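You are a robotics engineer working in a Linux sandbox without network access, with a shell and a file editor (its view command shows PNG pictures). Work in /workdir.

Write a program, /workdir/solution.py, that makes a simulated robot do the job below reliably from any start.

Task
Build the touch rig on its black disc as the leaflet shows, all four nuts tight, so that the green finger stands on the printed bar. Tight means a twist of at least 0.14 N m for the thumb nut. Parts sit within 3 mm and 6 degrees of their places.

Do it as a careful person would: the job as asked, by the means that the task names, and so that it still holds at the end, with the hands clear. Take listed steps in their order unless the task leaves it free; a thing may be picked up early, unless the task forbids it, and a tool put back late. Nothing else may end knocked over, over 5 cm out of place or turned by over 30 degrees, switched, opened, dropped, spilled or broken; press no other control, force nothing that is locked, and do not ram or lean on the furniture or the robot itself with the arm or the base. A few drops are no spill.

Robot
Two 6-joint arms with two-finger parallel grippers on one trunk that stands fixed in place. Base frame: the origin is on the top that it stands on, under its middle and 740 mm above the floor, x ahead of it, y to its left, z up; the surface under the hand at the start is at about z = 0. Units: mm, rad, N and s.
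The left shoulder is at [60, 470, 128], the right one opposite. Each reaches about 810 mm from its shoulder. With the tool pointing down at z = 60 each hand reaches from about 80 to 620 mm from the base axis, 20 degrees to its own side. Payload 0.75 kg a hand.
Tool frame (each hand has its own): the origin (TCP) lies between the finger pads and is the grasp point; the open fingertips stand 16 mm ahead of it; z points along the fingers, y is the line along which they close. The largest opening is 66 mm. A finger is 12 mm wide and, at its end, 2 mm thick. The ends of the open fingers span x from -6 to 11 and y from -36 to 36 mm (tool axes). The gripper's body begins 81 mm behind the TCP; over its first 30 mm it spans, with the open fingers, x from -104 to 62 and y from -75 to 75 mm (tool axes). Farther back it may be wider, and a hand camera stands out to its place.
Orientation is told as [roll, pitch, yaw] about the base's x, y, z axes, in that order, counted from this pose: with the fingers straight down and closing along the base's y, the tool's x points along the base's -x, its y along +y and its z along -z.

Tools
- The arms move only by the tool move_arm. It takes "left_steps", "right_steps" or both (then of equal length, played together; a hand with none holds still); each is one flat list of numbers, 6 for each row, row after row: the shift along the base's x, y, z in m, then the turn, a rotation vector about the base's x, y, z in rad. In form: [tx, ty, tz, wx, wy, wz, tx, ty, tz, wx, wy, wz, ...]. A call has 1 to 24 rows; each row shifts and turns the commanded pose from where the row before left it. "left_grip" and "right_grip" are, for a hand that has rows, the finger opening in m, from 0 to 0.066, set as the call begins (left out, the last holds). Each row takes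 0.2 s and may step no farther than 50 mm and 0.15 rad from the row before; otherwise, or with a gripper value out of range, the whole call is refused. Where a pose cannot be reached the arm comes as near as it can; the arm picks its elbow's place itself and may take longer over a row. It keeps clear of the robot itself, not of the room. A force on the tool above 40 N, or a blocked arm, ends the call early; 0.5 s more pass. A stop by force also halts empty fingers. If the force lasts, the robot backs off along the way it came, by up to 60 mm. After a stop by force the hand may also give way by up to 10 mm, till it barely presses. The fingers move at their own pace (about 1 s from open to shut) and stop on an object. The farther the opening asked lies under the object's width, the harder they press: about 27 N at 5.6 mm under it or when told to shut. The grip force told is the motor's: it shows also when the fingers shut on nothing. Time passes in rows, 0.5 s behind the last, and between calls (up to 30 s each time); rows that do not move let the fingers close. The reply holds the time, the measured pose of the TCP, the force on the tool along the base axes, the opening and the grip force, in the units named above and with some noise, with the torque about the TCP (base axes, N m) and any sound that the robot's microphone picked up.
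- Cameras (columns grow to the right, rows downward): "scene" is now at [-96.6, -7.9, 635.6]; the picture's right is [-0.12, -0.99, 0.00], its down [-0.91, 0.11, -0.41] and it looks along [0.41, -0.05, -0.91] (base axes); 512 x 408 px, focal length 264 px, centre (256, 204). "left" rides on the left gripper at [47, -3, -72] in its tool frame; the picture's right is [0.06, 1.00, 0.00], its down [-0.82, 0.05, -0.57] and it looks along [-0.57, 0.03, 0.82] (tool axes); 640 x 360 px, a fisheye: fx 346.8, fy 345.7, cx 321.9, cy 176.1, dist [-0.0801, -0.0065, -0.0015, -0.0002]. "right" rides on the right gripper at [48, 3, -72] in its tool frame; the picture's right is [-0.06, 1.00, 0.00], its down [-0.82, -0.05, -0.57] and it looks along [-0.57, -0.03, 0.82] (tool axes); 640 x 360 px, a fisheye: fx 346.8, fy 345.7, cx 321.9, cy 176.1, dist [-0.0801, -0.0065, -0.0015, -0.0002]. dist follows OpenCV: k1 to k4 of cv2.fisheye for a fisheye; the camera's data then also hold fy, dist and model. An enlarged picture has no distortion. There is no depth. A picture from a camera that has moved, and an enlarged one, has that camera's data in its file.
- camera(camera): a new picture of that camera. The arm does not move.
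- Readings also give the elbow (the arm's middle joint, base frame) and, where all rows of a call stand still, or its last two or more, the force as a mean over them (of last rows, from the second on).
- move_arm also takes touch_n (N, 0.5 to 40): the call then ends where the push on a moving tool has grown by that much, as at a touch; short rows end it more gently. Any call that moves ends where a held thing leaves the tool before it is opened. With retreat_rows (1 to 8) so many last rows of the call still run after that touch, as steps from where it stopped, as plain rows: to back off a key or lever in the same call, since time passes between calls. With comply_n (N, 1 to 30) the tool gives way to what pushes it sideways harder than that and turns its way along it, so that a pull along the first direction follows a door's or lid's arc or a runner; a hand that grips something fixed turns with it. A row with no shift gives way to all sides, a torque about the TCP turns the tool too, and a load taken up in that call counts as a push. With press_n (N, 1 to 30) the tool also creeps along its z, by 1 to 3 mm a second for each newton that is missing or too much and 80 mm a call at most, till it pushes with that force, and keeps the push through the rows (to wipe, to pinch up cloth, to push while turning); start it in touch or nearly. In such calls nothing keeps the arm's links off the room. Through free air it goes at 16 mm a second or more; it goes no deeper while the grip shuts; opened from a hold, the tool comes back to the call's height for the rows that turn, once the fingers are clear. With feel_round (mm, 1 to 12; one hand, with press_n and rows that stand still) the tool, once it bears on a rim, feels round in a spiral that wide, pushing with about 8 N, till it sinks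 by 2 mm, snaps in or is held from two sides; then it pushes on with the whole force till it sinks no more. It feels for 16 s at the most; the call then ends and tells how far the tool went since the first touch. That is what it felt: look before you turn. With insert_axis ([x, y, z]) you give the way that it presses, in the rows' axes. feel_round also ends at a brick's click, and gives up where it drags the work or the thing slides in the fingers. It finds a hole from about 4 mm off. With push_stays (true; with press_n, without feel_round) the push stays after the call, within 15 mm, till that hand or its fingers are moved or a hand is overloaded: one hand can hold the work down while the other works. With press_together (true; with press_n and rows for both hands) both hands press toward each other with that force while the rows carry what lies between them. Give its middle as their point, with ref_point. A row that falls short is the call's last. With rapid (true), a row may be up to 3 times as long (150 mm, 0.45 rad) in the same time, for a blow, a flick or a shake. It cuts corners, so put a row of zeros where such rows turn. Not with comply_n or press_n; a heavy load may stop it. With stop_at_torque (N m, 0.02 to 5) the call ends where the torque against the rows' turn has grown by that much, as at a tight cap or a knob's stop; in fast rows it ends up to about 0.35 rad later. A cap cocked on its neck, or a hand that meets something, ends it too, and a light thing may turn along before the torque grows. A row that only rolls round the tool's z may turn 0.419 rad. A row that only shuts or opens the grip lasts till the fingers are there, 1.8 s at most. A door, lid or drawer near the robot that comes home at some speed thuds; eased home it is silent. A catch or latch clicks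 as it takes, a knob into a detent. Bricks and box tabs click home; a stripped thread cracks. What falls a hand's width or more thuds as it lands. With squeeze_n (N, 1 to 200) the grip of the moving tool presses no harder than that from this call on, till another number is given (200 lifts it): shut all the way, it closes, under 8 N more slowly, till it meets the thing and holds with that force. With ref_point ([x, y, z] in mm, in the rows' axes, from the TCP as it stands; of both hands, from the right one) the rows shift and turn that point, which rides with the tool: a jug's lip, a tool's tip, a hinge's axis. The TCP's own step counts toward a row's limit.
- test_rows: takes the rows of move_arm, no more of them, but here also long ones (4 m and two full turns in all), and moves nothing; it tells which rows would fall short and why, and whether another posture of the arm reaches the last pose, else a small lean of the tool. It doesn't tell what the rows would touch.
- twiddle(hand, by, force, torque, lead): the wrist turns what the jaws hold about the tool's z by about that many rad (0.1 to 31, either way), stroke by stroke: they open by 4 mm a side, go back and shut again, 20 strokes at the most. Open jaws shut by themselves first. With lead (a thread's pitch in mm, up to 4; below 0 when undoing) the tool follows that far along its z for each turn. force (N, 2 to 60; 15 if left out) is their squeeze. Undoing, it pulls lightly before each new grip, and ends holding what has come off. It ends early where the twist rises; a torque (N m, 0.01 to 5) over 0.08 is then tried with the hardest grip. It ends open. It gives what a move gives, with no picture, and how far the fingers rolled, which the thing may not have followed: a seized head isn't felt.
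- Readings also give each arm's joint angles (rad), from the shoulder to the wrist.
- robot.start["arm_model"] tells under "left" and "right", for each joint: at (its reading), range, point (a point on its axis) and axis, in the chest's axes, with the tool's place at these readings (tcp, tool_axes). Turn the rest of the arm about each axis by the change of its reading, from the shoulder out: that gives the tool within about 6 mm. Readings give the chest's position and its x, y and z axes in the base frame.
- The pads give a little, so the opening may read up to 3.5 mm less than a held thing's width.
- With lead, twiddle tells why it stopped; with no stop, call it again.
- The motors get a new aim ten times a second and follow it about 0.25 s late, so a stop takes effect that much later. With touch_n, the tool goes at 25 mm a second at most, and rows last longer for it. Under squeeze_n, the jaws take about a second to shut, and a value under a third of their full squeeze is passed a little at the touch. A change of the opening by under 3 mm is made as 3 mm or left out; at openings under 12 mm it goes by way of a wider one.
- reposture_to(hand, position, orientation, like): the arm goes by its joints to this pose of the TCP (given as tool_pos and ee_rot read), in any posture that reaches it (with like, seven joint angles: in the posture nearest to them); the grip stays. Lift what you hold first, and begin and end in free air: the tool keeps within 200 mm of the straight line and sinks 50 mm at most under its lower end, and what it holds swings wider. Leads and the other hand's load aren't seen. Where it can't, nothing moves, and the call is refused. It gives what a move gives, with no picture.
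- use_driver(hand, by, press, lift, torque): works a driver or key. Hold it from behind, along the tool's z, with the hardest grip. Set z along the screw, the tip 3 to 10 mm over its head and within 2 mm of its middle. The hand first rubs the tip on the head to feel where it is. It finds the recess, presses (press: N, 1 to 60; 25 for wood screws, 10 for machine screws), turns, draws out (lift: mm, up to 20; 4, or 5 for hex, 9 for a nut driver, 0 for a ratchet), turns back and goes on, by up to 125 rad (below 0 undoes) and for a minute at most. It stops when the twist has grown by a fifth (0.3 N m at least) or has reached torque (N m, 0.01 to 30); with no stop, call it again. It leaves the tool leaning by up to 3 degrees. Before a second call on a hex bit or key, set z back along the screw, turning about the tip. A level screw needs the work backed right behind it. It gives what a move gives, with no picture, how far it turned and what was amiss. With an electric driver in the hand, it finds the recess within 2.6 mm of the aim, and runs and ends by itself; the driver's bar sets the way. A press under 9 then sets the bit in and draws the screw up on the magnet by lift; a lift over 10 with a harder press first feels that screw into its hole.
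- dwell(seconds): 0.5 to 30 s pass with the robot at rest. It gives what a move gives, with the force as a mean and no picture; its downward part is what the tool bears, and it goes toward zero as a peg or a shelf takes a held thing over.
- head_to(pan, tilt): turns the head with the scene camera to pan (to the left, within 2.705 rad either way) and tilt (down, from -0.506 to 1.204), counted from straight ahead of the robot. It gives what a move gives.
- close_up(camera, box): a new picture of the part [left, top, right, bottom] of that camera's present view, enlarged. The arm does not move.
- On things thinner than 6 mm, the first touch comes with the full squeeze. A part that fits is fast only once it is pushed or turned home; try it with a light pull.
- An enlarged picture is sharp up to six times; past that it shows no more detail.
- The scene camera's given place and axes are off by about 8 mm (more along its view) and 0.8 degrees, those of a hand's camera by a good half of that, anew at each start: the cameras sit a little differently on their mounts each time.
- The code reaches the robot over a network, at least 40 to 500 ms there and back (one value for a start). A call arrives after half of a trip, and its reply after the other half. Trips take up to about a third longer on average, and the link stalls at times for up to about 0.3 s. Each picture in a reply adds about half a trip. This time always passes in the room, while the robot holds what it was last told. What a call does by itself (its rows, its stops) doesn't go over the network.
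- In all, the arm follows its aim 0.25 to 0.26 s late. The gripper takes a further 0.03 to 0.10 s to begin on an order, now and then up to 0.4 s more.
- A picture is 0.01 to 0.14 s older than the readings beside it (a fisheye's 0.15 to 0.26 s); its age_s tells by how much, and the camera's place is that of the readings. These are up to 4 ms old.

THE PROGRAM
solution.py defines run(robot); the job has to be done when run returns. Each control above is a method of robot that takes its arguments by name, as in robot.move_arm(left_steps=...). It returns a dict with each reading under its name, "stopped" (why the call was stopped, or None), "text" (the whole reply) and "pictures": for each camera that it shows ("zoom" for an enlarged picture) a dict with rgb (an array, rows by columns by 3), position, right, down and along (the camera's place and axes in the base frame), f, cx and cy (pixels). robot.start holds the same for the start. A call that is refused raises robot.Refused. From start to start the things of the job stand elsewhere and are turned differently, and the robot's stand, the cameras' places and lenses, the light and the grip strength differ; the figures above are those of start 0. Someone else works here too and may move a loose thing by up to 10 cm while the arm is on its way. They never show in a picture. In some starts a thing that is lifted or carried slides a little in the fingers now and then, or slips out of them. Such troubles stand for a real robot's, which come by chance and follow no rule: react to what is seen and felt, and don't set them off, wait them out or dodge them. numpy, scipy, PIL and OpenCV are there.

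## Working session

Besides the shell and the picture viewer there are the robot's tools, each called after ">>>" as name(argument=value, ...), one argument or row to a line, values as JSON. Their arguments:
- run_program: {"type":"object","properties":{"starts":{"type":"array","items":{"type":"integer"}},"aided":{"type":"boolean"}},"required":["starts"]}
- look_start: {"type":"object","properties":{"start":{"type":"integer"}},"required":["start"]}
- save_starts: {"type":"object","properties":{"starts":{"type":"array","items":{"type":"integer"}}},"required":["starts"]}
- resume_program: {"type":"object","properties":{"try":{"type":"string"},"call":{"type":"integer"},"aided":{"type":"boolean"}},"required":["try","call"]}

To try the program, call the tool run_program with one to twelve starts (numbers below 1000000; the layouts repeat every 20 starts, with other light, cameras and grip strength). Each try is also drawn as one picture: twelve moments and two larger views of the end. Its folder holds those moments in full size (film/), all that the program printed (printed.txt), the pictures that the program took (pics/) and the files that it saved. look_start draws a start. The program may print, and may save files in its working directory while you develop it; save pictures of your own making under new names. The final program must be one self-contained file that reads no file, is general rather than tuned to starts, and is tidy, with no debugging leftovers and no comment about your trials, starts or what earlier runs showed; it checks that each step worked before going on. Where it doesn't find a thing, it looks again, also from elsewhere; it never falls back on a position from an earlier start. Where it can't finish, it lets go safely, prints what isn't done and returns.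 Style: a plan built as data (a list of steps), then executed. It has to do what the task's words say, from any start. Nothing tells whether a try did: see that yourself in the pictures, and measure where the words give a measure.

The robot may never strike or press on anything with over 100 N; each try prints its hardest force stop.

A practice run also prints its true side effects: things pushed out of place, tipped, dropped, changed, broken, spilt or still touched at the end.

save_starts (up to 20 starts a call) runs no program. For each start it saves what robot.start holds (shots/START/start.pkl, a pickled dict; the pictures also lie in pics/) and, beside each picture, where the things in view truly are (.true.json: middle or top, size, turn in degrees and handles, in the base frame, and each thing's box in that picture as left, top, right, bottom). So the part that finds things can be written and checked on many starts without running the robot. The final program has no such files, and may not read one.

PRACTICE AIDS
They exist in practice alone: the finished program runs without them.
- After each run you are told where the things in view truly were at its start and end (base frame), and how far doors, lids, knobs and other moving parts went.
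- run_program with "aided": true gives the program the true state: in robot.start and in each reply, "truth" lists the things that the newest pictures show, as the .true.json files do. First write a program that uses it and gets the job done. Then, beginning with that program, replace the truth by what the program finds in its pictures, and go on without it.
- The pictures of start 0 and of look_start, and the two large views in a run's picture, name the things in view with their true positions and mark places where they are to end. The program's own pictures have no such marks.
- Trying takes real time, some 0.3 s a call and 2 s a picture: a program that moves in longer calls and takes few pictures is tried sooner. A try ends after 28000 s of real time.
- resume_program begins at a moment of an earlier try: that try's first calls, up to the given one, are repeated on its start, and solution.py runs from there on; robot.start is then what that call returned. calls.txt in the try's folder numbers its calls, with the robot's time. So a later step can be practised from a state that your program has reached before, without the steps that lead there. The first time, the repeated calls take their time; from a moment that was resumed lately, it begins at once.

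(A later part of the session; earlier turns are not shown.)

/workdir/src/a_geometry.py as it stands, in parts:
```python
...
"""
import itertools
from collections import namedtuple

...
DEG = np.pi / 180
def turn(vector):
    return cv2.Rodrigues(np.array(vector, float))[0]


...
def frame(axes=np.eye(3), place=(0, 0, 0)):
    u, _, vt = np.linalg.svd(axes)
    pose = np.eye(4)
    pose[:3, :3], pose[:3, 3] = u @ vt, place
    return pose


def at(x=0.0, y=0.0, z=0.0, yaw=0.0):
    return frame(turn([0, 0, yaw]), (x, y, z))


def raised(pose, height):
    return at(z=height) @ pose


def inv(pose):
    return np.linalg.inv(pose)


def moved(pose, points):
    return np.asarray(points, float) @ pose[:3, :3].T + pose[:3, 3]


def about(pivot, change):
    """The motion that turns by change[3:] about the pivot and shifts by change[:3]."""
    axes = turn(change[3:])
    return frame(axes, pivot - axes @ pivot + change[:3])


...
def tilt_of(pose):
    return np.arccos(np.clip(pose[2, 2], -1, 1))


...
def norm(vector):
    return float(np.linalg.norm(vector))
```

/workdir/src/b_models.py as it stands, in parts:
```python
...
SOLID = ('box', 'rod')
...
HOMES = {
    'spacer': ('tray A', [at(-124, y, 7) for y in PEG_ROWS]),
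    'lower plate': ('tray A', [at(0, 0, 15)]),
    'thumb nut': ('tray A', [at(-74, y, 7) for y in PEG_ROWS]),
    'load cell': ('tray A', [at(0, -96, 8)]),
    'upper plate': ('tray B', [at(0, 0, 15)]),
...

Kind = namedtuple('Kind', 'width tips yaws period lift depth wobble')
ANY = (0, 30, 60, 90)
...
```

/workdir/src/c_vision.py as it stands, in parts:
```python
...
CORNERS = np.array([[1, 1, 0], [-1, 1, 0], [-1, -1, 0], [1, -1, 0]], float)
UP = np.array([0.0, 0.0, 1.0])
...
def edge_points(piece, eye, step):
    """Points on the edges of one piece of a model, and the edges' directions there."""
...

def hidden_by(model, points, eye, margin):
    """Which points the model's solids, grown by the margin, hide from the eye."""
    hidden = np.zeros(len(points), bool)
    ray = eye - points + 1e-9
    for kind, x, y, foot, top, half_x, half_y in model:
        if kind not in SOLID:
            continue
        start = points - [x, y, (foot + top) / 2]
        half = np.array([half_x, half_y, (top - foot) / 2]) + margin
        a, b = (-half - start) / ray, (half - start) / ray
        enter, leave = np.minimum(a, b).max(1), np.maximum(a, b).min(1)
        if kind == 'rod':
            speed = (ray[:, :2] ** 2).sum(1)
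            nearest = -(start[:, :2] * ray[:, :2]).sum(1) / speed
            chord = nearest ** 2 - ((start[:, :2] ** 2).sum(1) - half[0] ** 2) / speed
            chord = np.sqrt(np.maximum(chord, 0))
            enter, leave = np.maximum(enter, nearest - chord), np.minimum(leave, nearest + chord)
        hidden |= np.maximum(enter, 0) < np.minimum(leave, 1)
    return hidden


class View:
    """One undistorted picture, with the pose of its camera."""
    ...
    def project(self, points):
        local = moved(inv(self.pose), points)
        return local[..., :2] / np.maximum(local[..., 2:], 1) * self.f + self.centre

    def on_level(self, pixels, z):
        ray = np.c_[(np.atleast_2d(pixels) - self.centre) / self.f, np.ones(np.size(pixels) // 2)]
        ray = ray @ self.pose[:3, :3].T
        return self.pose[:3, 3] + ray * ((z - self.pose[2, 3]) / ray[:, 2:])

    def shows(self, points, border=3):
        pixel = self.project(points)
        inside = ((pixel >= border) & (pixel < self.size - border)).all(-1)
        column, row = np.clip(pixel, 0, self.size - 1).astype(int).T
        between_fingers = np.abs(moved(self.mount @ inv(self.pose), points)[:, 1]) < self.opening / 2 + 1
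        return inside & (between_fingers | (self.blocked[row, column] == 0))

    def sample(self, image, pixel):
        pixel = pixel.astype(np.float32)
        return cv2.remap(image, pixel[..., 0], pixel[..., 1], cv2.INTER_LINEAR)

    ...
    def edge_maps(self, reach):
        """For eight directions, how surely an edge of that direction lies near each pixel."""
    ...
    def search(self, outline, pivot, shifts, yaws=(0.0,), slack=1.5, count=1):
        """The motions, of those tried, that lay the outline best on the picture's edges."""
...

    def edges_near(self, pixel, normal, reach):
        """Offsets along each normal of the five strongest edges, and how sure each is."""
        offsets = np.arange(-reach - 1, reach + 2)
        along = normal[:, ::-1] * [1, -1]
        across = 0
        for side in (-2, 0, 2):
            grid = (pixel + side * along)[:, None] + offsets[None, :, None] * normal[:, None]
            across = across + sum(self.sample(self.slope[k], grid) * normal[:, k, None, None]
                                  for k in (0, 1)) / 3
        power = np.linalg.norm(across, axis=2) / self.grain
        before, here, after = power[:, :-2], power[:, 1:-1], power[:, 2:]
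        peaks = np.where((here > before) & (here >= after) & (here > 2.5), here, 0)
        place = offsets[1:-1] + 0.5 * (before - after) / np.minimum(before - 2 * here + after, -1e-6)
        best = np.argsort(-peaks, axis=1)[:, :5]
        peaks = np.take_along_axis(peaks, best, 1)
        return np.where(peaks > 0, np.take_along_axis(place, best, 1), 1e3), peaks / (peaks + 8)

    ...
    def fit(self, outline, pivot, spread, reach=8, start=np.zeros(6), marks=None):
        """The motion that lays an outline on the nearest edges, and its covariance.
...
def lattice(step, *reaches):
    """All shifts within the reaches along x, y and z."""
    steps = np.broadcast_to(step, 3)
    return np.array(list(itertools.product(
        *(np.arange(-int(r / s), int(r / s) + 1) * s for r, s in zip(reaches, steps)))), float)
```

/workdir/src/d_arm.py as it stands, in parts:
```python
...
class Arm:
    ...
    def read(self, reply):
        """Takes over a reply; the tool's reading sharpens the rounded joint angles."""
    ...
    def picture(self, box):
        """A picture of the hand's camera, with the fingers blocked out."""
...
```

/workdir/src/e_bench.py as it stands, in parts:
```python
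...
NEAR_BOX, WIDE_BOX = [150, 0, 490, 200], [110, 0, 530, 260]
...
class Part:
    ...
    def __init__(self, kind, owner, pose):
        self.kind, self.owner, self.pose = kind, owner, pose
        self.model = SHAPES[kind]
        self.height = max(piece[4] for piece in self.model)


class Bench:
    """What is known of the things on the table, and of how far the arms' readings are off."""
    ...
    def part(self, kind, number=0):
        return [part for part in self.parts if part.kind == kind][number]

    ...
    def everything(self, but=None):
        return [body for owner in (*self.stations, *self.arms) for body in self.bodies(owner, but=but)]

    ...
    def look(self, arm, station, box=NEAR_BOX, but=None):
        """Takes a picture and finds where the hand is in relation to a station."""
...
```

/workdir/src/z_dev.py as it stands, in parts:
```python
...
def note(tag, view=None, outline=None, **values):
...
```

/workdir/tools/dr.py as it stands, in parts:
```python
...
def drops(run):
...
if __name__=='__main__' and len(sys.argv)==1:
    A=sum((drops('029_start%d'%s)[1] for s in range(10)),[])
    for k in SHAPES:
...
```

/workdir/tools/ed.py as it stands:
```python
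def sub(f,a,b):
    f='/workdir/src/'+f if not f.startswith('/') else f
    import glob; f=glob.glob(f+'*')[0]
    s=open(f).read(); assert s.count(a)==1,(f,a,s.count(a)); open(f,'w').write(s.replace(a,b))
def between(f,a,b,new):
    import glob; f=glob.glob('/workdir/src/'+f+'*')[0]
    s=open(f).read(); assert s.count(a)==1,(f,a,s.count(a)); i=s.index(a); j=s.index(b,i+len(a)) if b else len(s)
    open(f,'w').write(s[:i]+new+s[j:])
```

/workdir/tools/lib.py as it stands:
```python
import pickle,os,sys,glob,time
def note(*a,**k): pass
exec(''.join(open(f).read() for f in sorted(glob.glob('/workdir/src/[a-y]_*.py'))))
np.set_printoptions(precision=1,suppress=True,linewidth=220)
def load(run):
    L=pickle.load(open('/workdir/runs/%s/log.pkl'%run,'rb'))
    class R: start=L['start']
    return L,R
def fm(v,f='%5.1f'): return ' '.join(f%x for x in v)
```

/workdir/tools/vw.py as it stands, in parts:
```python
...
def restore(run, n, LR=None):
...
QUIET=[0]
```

View /tmp/m.png

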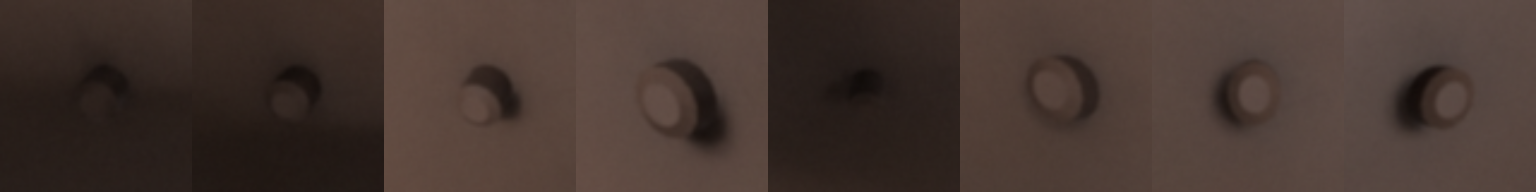

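```bash
cd /workdir && python3 - <<'E'
exec(open('/workdir/tools/ed.py').read())
between('b_',"Kind = namedtuple",None,'''Kind = namedtuple('Kind', 'width tips yaws period lift depth wobble rests')
ANY, FLAT = (0, 30, 60, 90), ((0, 0), (22, 0), (-22, 0), (0, 28), (0, -28))
KINDS = {
    'spacer': Kind(15, 3, ANY, 0, 10, 35, 0, ((0, 0), (90, 0))),
    'lower plate': Kind(58, -4.5, (90,), 180, 8, 23, 0, FLAT),
    'thumb nut': Kind(20, 3, ANY, 0, 10, 11.5, 0, ((0, 0), (90, 0), (180, 0))),
    'load cell': Kind(26, 16, ANY, 90, 11, 10, 0, ((0, 0), (40, 0), (90, 0), (145, 0))),
    'upper plate': Kind(58, -4.5, (90,), 180, 8, 5.5, 0, FLAT),
    'printed bar': Kind(12, 15, (90,), 180, 4, 0, 0, FLAT),
    'locating pin': Kind(12, 18.5, ANY, 0, 16, 15.5, 0.01, ((0, 0), (85, 0), (180, 0))),
    'collared post': Kind(14, 100, (0, 90), 90, 25, 25, 0.02, ((0, 0), (70, 0), (87, 0), (105, 0))),
    'finger arm': Kind(25, 5, (0,), 360, 4, 26, 0, ((0, 0), (0, 25), (0, -25), (90, 0))),
    'test finger': Kind(20, 55, (90, 60), 0, 27, 39.5, 0.03, ((0, 0), (87, 0), (180, 0))),
}


''')
sub('c_','''    def edges_near(self''','''    def scores(self, outline, pivot, changes, slack):
        """How well an outline lies on the picture's edges after each of these shifts and turns."""
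        points, directions = outline
        axes = Rotation.from_rotvec(changes[:, 3:]).as_matrix().transpose(0, 2, 1)
        points = (points - pivot) @ axes + (pivot + changes[:, :3])[:, None]
        pixel = self.project(points)
        along = self.project(points + 0.1 * directions @ axes) - pixel
        layers = np.round(np.arctan2(along[..., 0], -along[..., 1]) * 8 / np.pi).astype(int) % 8
        pixel = np.clip(pixel + 1.5, 0, self.size + 1).astype(int)
        maps = self.edge_maps(slack * self.f / norm(pivot - self.pose[:3, 3]))
        return maps[layers, pixel[..., 1], pixel[..., 0]].mean(1)

    def without(self, bodies):
        """The same view, blind to the fingers and to the edges of these bodies."""
        known = self.blocked.copy()
        column, row = self.project(self.outline(bodies, pixels=1)[0]).astype(int).T
        known[row, column] = 1
        view = copy.copy(self)
        view.slope = [slope * (cv2.dilate(known, np.ones((7, 7), np.uint8)) == 0)[..., None] for slope in self.slope]
        view.maps = {}
        return view

    def edges_near(self''')
sub('a_','import itertools\n','import copy\nimport itertools\n')
s=open('src/e_bench.py').read().rstrip('\n')+'''

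    def home_in(self, view, part, pose, reach):
        """Finds a part that lies in any way, from a rough pose. Gives its pose, its support and its merit."""
        size = max(part.height / 2, *(max(piece[5:]) for piece in part.model))
        others = [body for body in self.everything(but=part) if norm((body[1] - pose)[:2, 3]) < size + 110]
        chance = np.random.default_rng(0)
        for scale in np.geomspace(reach, 0.7, 5):
            middle = moved(pose, part.height / 2 * UP)
            outline = view.outline([(part.model, pose)], others if scale < 1 else (), pixels=5)
            if len(outline[0]) < 12:
                return pose, 0, 0
            sight = middle - view.pose[:3, 3]
            changes = chance.normal(size=(1500, 7)) * scale * chance.uniform(size=(1500, 1))
            changes = np.c_[changes[:, :3] + changes[:, 6:] * sight / 60, changes[:, 3:6] * [2, 2, 1] / size]
            pose = about(middle, changes[view.scores(outline, middle, changes, 0.6 * scale).argmax()]) @ pose
        for pixels in (5, 3):
            outline = view.outline([(part.model, pose)], others, pixels=3)
            pose = view.fit(outline, moved(pose, part.height / 2 * UP), [4, 4, 4, 0.1, 0.1, 0.1], pixels)[0] @ pose
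        outline = view.outline([(part.model, pose)], others, pixels=3)
        support = view.support(outline)
        return pose, support, (support - 0.5) * np.sqrt(len(outline[0]))

    def sightings(self, view, part):
        """The poses in which a stray part may lie in a picture, the likeliest first."""
        kind, middle = KINDS[part.kind], part.height / 2 * UP
        view = view.without(self.everything(but=part))
        size = max(part.height / 2, *(max(piece[5:]) for piece in part.model))
        step = 0.9 + size / 28
        levels = {0, max([other.pose[2, 3] for other in self.parts if other.owner == 'disc' and other.pose[2, 3] < 60], default=0)}
        tiles = np.vstack([lattice(30 * step, 320, 320, 0) + [*view.on_level(view.size / 2, 0)[0, :2], level + 6] for level in levels])
        shifts, rough = lattice(step, 15 * step, 15 * step, 0), []
        for tilt in np.array(kind.rests) * DEG:
            rest = frame(turn([*tilt, 0])) @ at(*-middle)
            rest = raised(rest, -surface_points([(part.model, rest)])[:, 2].min())
            period = kind.period * DEG if kind.period == 180 or not tilt.any() else 2 * np.pi
            for tile in tiles[view.shows(tiles, -12 * step * 3)]:
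                for yaw in np.arange(0, period + 1e-6, 2.4 * step / size):
                    pose = at(*tile, yaw) @ rest
                    outline = view.outline([(part.model, pose)], pixels=6, border=-300)
                    if len(outline[0]) > 12:
                        scores = view.scores(outline, tile, np.c_[shifts, 0 * shifts], step)
                        merit = (scores.max() - 0.25) * len(outline[0]) ** 0.3
                        rough.append((merit, at(*shifts[scores.argmax()]) @ pose))
        rough.sort(key=lambda entry: -entry[0])
        found = sorted((self.home_in(view, part, pose, 1.7 * step) for _, pose in rough[:25]), key=lambda entry: -entry[2])
        for pose, support, merit in found[:1]:
            note('match stray', view, view.outline([(part.model, pose)], self.everything(but=part), pixels=3), support=support, merit=merit, at=moved(pose, middle), tilt=tilt_of(pose) / DEG)
        return [pose for pose, support, _ in found if support > 0.55]


'''
open('src/e_bench.py','w').write(s)
sub('c_','''def hidden_by(''','''def surface_points(bodies, step=3):
    """Points on all edges of the solid pieces of bodies, each a (model, pose)."""
    return np.vstack([moved(pose, edge_points(piece, 1e3 * CORNERS[0], step)[0])
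                      for model, pose in bodies for piece in model if piece[0] in SOLID])


def hidden_by(''')
E
cat > tools/sk.py <<'E'
import sys; args=sys.argv[1:]; sys.argv.append('x')
exec(open('/workdir/tools/dr.py').read())
QUIET[0]=1; ims=[]
for s in eval(args[0]):
    run='029_start%d'%s; LR,D=drops(run)
    for d in D:
        if not any(k in d['kind'] for k in args[1].split(',')): continue
        b,c,pic=restore(run,d['pic'],LR); a=b.arms[c[2]['camera']]; part=b.part(d['kind'],d['number'])
        try: v=b.look(a,'disc' if abs(d['at'][1])<150 else HOMES[d['kind']][0],WIDE_BOX)
        except Trouble: v=a.picture(WIDE_BOX); print('nolook')
        t0=time.process_time(); F=b.sightings(v,part); t0=time.process_time()-t0
        T=[t for c in LR[0]['calls'] if c[0]!='view' and d['n']<c[1]<=d['scene']+12 for t in c[3].get('truth') or [] if t['name']==d['kind']]
        im=np.clip(255*(v.rgb/255.)**.7,0,255).astype(np.uint8)[...,::-1].copy(); txt='%d %s %.0fs'%(s,d['kind'][-6:],t0); c0=v.project(d['at']*[1,1,0]); u=[]
        if F:
            m=moved(F[0],part.height/2*UP); t=min(T,key=lambda t:norm(t['centre']-m),default=None); o=v.outline([(part.model,F[0])],b.everything(),pixels=4); u=v.project(o[0]); c0=v.project(m)
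            txt+=' s%.2f tilt %d far %d'%(v.support(o),tilt_of(F[0])/DEG,norm((m-d['at'])[:2]))+(' | %d err %s'%(t['tilt'],fm(m-t['centre'],'%d')) if t else '')
        print(txt); h=45 if part.height<40 and 'plate' not in d['kind'] else 170; h=h if F else 150; k=100/h
        im=cv2.warpAffine(im,np.array([[k,0,100-k*c0[0]],[0,k,100-k*c0[1]]]),(200,200),flags=cv2.INTER_CUBIC)
        for q in u: cv2.circle(im,tuple((((q-c0)*k+100)*16).astype(int).tolist()),9,(0,0,255),-1,cv2.LINE_AA,4)
        cv2.putText(im,txt[:9],(2,10),0,0.4,(0,255,0)); ims.append(im)
ims+=[ims[0]*0]*(-len(ims)%8)
cv2.imwrite(args[2] if len(args)>2 else '/tmp/m.png',np.vstack([np.hstack(ims[i:i+8]) for i in range(0,len(ims),8)]))
E
export OMP_NUM_THREADS=1 OPENBLAS_NUM_THREADS=1; (python3 tools/sk.py "range(0,3)" a,e,u,o /tmp/m1.png > /tmp/o1 2>&1 &  python3 tools/sk.py "range(3,6)" a,e,u,o /tmp/m2.png > /tmp/o2 2>&1; wait); cat /tmp/o1 /tmp/o2; python3 -c "
import cv2,numpy as np; cv2.imwrite('/tmp/m.png',np.vstack([cv2.imread('/tmp/m%d.png'%i) for i in (1,2)]))"
```

```text
Still running in the background as job /tmp/bash_jobs.1000/62e34d9d8ee5 (pid 6103).
```

View /tmp/m.png

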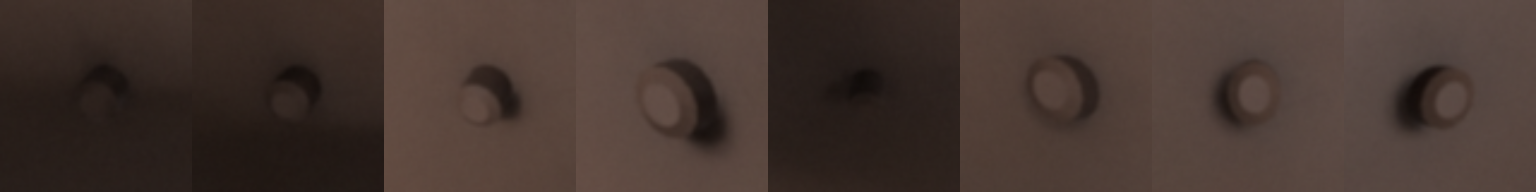

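```bash
cd /workdir && kill -- -$(cat /tmp/bash_jobs.1000/62e34d9d8ee5/pid); cat /tmp/o1 /tmp/o2; export OMP_NUM_THREADS=1 OPENBLAS_NUM_THREADS=1; timeout 300 python3 -m cProfile -s tottime tools/sk.py "[2]" pin | head -24 | cut -c1-140
```

```text
0 spacer 7s s1.00 tilt 20 far 66 | 180 err 0 0 -2
0 mb nut 24s s0.94 tilt 0 far 2
0 d cell 42s s0.96 tilt 1 far 3 | 0 err 0 0 -4
0 spacer 7s s1.00 tilt 87 far 13 | 90 err -3 0 -1
0 mb nut 23s s0.92 tilt 0 far 15
0  plate 30s s1.00 tilt 34 far 308 | 0 err 269 -141 -51
0 ng pin 27s s0.69 tilt 174 far 39 | 180 err 0 1 0
0 d post 37s s0.84 tilt 130 far 193 | 90 err 191 -25 -55
1 spacer 7s s0.99 tilt 85 far 13 | 90 err 7 0 -5
1 mb nut 22s s1.00 tilt 10 far 1 | 0 err 42 -115 -2
1 d cell 42s s0.94 tilt 0 far 1 | 0 err 9 0 -3
1 spacer 7s s1.00 tilt 9 far 1 | 0 err 6 0 -4
1 mb nut 21s s0.95 tilt 175 far 18 | 180 err 9 0 -3
1 ng pin 28s s0.93 tilt 23 far 137 | 180 err -84 122 2
2 spacer 8s s1.00 tilt 8 far 2 | 0 err 2 0 -2
2 mb nut 22s s0.96 tilt 2 far 1
2 d cell 43s s0.85 tilt 86 far 97 | 90 err 3 0 -4
2 spacer 7s s1.00 tilt 90 far 14 | 90 err 0 0 -4
2 mb nut 21s s0.89 tilt 97 far 60
2  plate 24s s0.84 tilt 26 far 355 | 0 err 335 -116 -1
2 ng pin 24s s0.76 tilt 77 far 18 | 90 err 3 0 1
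2 d post 39s s0.80 tilt 0 far 3 | 0 err 0 0 1
2 ng pin 30s s0.76 tilt 77 far 18 | 90 err 3 0 1
         8065609 function calls (8043829 primitive calls) in 31.350 seconds

   Ordered by: internal time

   ncalls  tottime  percall  cumtime  percall filename:lineno(function)
     4948    8.660    0.002   22.865    0.005 <string>:332(scores)
    19589    6.666    0.000   12.158    0.001 <string>:244(project)
    56458    5.122    0.000    5.136    0.000 <string>:47(moved)
    10104    1.391    0.000    1.391    0.000 _methods.py:98(_clip)
    81302    1.182    0.000    1.697    0.000 _index_tricks_impl.py:344(__getitem__)
   103557    0.517    0.000    0.517    0.000 {method 'reduce' of 'numpy.ufunc' objects}
    15203    0.492    0.000    3.997    0.000 <string>:177(edge_points)
     5192    0.460    0.000    0.737    0.000 <string>:205(hidden_by)
    60978    0.448    0.000    0.655    0.000 function_base.py:26(linspace)
    34926    0.359    0.000    0.722    0.000 _linalg.py:557(inv)
   148523    0.340    0.000    0.340    0.000 {method 'astype' of 'numpy.ndarray' objects}
    30299    0.310    0.000    1.893    0.000 <string>:171(circle_points)
     5031    0.295    0.000    6.149    0.001 <string>:268(outline)
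    10901    0.290    0.000    0.436    0.000 _linalg.py:1689(svd)
    30602    0.245    0.000    0.966    0.000 <string>:164(line_points)
    74074    0.213    0.000    0.394    0.000 _linalg.py:2623(norm)
   566525    0.204    0.000    0.204    0.000 {built-in method numpy.array}
        1    0.173    0.173   30.463   30.463 <string>:905(sightings)
```

```bash
cd /workdir && python3 - <<'E'
exec(open('/workdir/tools/ed.py').read())
sub('e_',"""        self.height = max(piece[4] for piece in self.model)
""","""        self.height = max(piece[4] for piece in self.model)
        self.middle = self.height / 2 * UP
        self.size = max(self.height / 2, *(max(piece[5:]) for piece in self.model))
""")
between('e_',"    def home_in(",None,'''    def home_in(self, view, part, pose, reach):
        """Finds a part that lies in any way, from a rough pose. Gives its merit, its support and its pose."""
        others = [body for body in self.everything(but=part) if norm((body[1] - pose)[:2, 3]) < part.size + 150]
        chance = np.random.default_rng(0)
        for scale in np.geomspace(reach, 0.7, 5):
            middle = moved(pose, part.middle)
            outline = view.outline([(part.model, pose)], others if scale < 1 else (), pixels=6)
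            if len(outline[0]) < 10:
                return 0, 0, pose
            changes = chance.normal(size=(900, 7)) * scale * chance.uniform(size=(900, 1))
            changes = np.c_[changes[:, :3] + changes[:, 6:] * (middle - view.pose[:3, 3]) / 60,
                            changes[:, 3:6] * [2, 2, 1] / (part.size + 10)]
            pose = about(middle, changes[view.scores(outline, middle, changes, 0.6 * scale).argmax()]) @ pose
        for pixels in (5, 3):
            outline = view.outline([(part.model, pose)], others, pixels=3)
            pose = view.fit(outline, moved(pose, part.middle), [4, 4, 4, 0.1, 0.1, 0.1], pixels)[0] @ pose
        outline = view.outline([(part.model, pose)], others, pixels=3)
        support = view.support(outline)
        return (support - 0.5) * np.sqrt(len(outline[0])), support, pose

    def sightings(self, view, part, around, radius):
        """The poses in which a stray part may lie around a point, the likeliest first."""
        kind, step = KINDS[part.kind], 0.9 + part.size / 28
        view = view.without(self.everything(but=part))
        tiles = lattice(36 * step, *[radius + 18 * step] * 2, 0) + around
        tiles = tiles[view.shows(tiles, -40 * step) & (np.linalg.norm(tiles - around, axis=1) < radius + 20 * step)]
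        rough = []
        for tile in tiles:
            shifts = lattice(step, 18 * step, 18 * step, 0)
            shifts[:, 2] = self.floor(tile + shifts, part) - tile[2]
            shifts = shifts[np.linalg.norm((tile + shifts - around)[:, :2], axis=1) < radius]
            for tilt in np.array(kind.rests) * DEG if len(shifts) else ():
                rest = frame(turn([*tilt, 0])) @ at(*-part.middle)
                rest = raised(rest, -surface_points([(part.model, rest)])[:, 2].min())
                period = kind.period * DEG if kind.period == 180 or abs(rest[2, 2]) > 0.99 else 2 * np.pi
                for yaw in np.arange(0, period + 1e-6, 2.4 * step / part.size):
                    pose = at(*tile, yaw) @ rest
                    outline = view.outline([(part.model, pose)], pixels=7, border=-300)
                    if len(outline[0]) > 10:
                        shift = view.search(outline, tile, shifts, slack=step)[0][:3, 3]
                        score = view.scores(outline, tile, np.r_[shift, 0, 0, 0][None], step)[0]
                        rough.append(((score - 0.25) * len(outline[0]) ** 0.3, at(*shift) @ pose))
        rough.sort(key=lambda entry: -entry[0])
        found = sorted((self.home_in(view, part, pose, 1.7 * step) for _, pose in rough[:20]), key=lambda entry: -entry[0])
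        note('match stray', view, view.outline([(part.model, e[2]) for e in found[:1]], self.everything(but=part), pixels=3), best=[(round(e[0], 1), round(e[1], 2), moved(e[2], part.middle).round(), round(tilt_of(e[2]) / DEG)) for e in found[:2]])
        return [pose for _, support, pose in found if support > 0.55]

    def floor(self, points, but):
        """The height of the broad surface under each point."""
        level = np.zeros(len(points))
        for model, pose in self.everything(but=but):
            _, x, y, _, top, half_x, half_y = model[0]
            if min(half_x, half_y) > 20:
                offset = np.abs(moved(inv(pose), points)[:, :2] - [x, y]) / [half_x, half_y]
                over = np.linalg.norm(offset, 2 if model[0][0] == 'rod' else np.inf, axis=1) < 1
                level = np.maximum(level, over * moved(pose, top * UP)[2])
        return level


''')
sub('/workdir/tools/sk.py','b.sightings(v,part)',"b.sightings(v,part,d['at']*[1,1,0],105)")
sub('/workdir/tools/sk.py','print(txt);',"print(txt,flush=True);")
E
cat > tools/sk2.sh <<'E'
export OMP_NUM_THREADS=1 OPENBLAS_NUM_THREADS=1; (timeout 560 python3 tools/sk.py "$1" $3 /tmp/m1.png > /tmp/o1 2>&1 &  timeout 560 python3 tools/sk.py "$2" $3 /tmp/m2.png > /tmp/o2 2>&1; wait); cat /tmp/o1 /tmp/o2; python3 -c "
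import cv2,numpy as np; cv2.imwrite('/tmp/m.png',np.vstack([cv2.imread('/tmp/m%d.png'%i) for i in (1,2)]))"
E
bash tools/sk2.sh "[0,1,2]" "[4,7,9]" a,e,u,o
```

```text
0 spacer 1s s1.00 tilt 18 far 67 | 180 err 1 0 -6
0 mb nut 2s s0.94 tilt 0 far 1
0 d cell 6s s0.95 tilt 1 far 4 | 0 err 0 0 -4
0 spacer 1s s0.99 tilt 90 far 13 | 90 err -3 0 0
0 mb nut 2s s0.93 tilt 88 far 14
0  plate 5s s0.87 tilt 0 far 1 | 0 err -3 0 0
0 ng pin 2s s0.71 tilt 175 far 41 | 180 err 3 1 -4
0 d post 7s s0.60 tilt 19 far 78 | 90 err 78 -49 38
1 spacer 1s s0.93 tilt 90 far 13 | 90 err 7 0 -4
1 mb nut 2s s1.00 tilt 2 far 0 | 0 err 41 -115 -2
1 d cell 6s s0.93 tilt 0 far 1 | 0 err 9 0 -2
1 spacer 1s s1.00 tilt 6 far 0 | 0 err 6 0 -3
1 mb nut 2s s0.95 tilt 176 far 18 | 180 err 8 0 -1
1 ng pin 2s s0.74 tilt 84 far 31 | 180 err -9 0 -1
2 spacer 2s s1.00 tilt 8 far 2 | 0 err 2 0 -3
2 mb nut 2s s0.94 tilt 2 far 1
2 d cell 7s s0.84 tilt 87 far 98 | 90 err 3 0 -4
2 spacer 1s s1.00 tilt 91 far 14 | 90 err 0 0 -2
2 mb nut 2s s0.91 tilt 96 far 51
2  plate 6s s0.96 tilt 0 far 0 | 0 err 1 1 -1
2 ng pin 2s s0.84 tilt 87 far 20 | 90 err 5 0 -4
2 d post 7s s0.79 tilt 0 far 3 | 0 err 0 0 1
4 spacer 1s s0.84 tilt 87 far 15 | 90 err -4 0 -5
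4 mb nut 2s s1.00 tilt 87 far 13
4 d cell 7s s0.84 tilt 88 far 28 | 90 err -1 2 -5
4 spacer 1s s0.97 tilt 95 far 15 | 90 err -4 0 0
4 mb nut 2s s1.00 tilt 2 far 1
4  plate 6s s0.87 tilt 0 far 0 | 2 err -5 0 0
4 ng pin 2s s0.88 tilt 29 far 28 | 90 err -4 10 -2
4 d post 7s s0.87 tilt 106 far 63 | 107 err -2 0 0
7 spacer 1s s1.00 tilt 3 far 1 | 0 err -2 -2 -1
7 mb nut 2s s0.96 tilt 0 far 0 | 0 err -2 -4 -3
7 d cell 6s s0.94 tilt 1 far 3 | 0 err 0 -5 -6
7 spacer 1s s0.96 tilt 86 far 16 | 90 err -1 -5 -2
7 mb nut 2s s0.94 tilt 1 far 79 | 0 err -2 -3 -5
7  plate 6s s0.98 tilt 14 far 5 | 15 err -4 -5 0
7 ng pin 2s s0.94 tilt 3 far 2 | 0 err 3 -2 -3
7 d post 7s s0.98 tilt 0 far 1 | 0 err -1 -1 1
9 spacer 2s s0.00 tilt 91 far 72 | 90 err 82 73 -13
9 mb nut 2s s1.00 tilt 27 far 7 | 0 err 7 3 -3
9 d cell 7s s0.74 tilt 140 far 25 | 104 err 4 6 -11
9 spacer 1s s1.00 tilt 87 far 17 | 90 err 0 0 -2
9 mb nut 2s s0.97 tilt 87 far 16 | 90 err 0 1 0
9  plate 5s s0.93 tilt 38 far 4 | 39 err 1 2 0
9 ng pin 2s s0.91 tilt 179 far 37 | 180 err 1 2 -1
9 d post 7s s0.97 tilt 0 far 1 | 0 err 0 2 0
```

View /tmp/m.png

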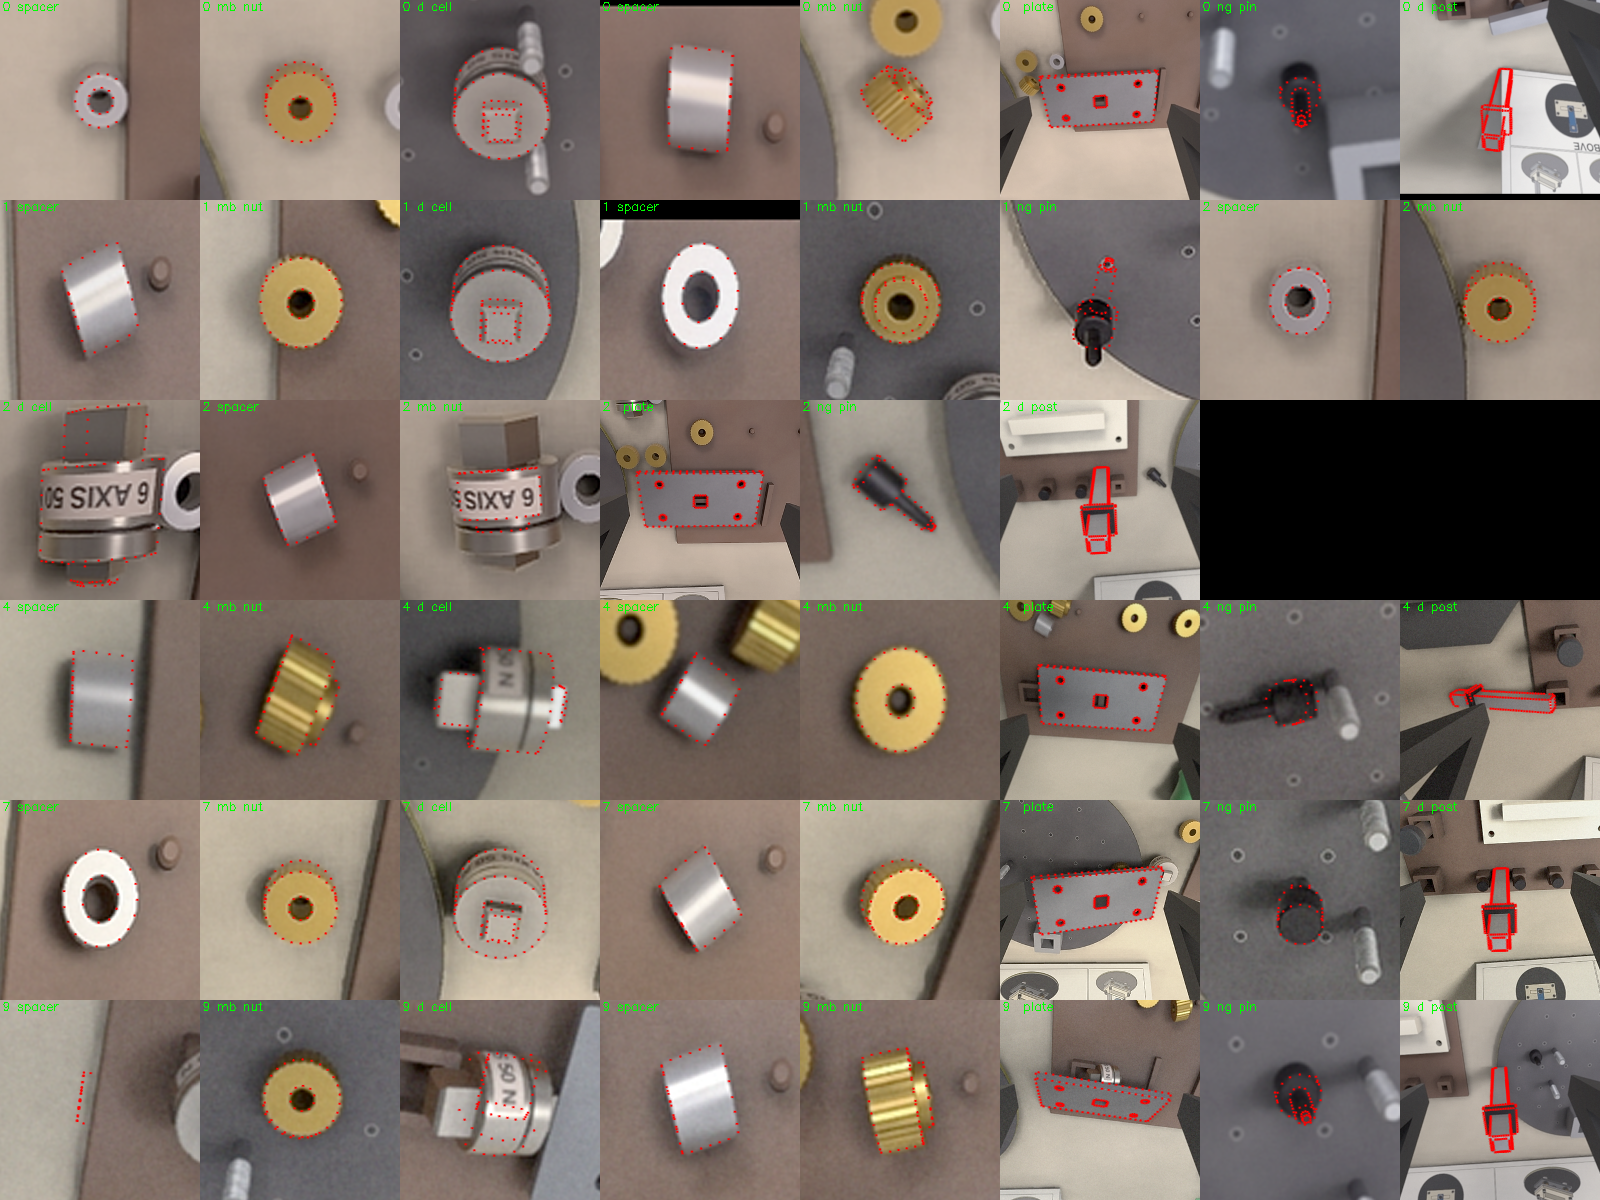

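```bash
cd /workdir && python3 - <<'E'
import json,glob
T=json.load(open(glob.glob('/workdir/shots/9/pics/*scene*.true.json')[0])); T=T if isinstance(T,list) else T.get('things',T)
print([t for t in T if 'leaf' in t['name']])
exec(open('/workdir/tools/lib.py').read())
ims=[]
for s in range(20):
    S=pickle.load(open('shots/%d/start.pkl'%s,'rb')); v=View(S['pictures']['scene'])
    g=np.mgrid[560:-80:-4,600:-600:-4].transpose(1,2,0).astype(float); g=np.dstack([g,0*g[...,0]])
    im=v.sample(v.rgb,v.project(g))[...,::-1].copy()
    for x in range(0,501,100):
        for y in range(-500,501,100): cv2.circle(im,((600-y)//4,(560-x)//4),1,(0,0,255),-1)
    ims.append(im)
cv2.imwrite('/tmp/m.png',np.vstack([np.hstack(ims[i:i+5]) for i in range(0,20,5)]))
E
```

```text
[{'name': 'touch rig leaflet', 'centre': [452.0, -104.0, 133.0], 'size': [420.0, 193.0, 265.0], 'yaw': -88.0, 'tilt': 0, 'foot_top_z': [0.0, 265.0], 'box': [231, 55, 374, 153]}]
```

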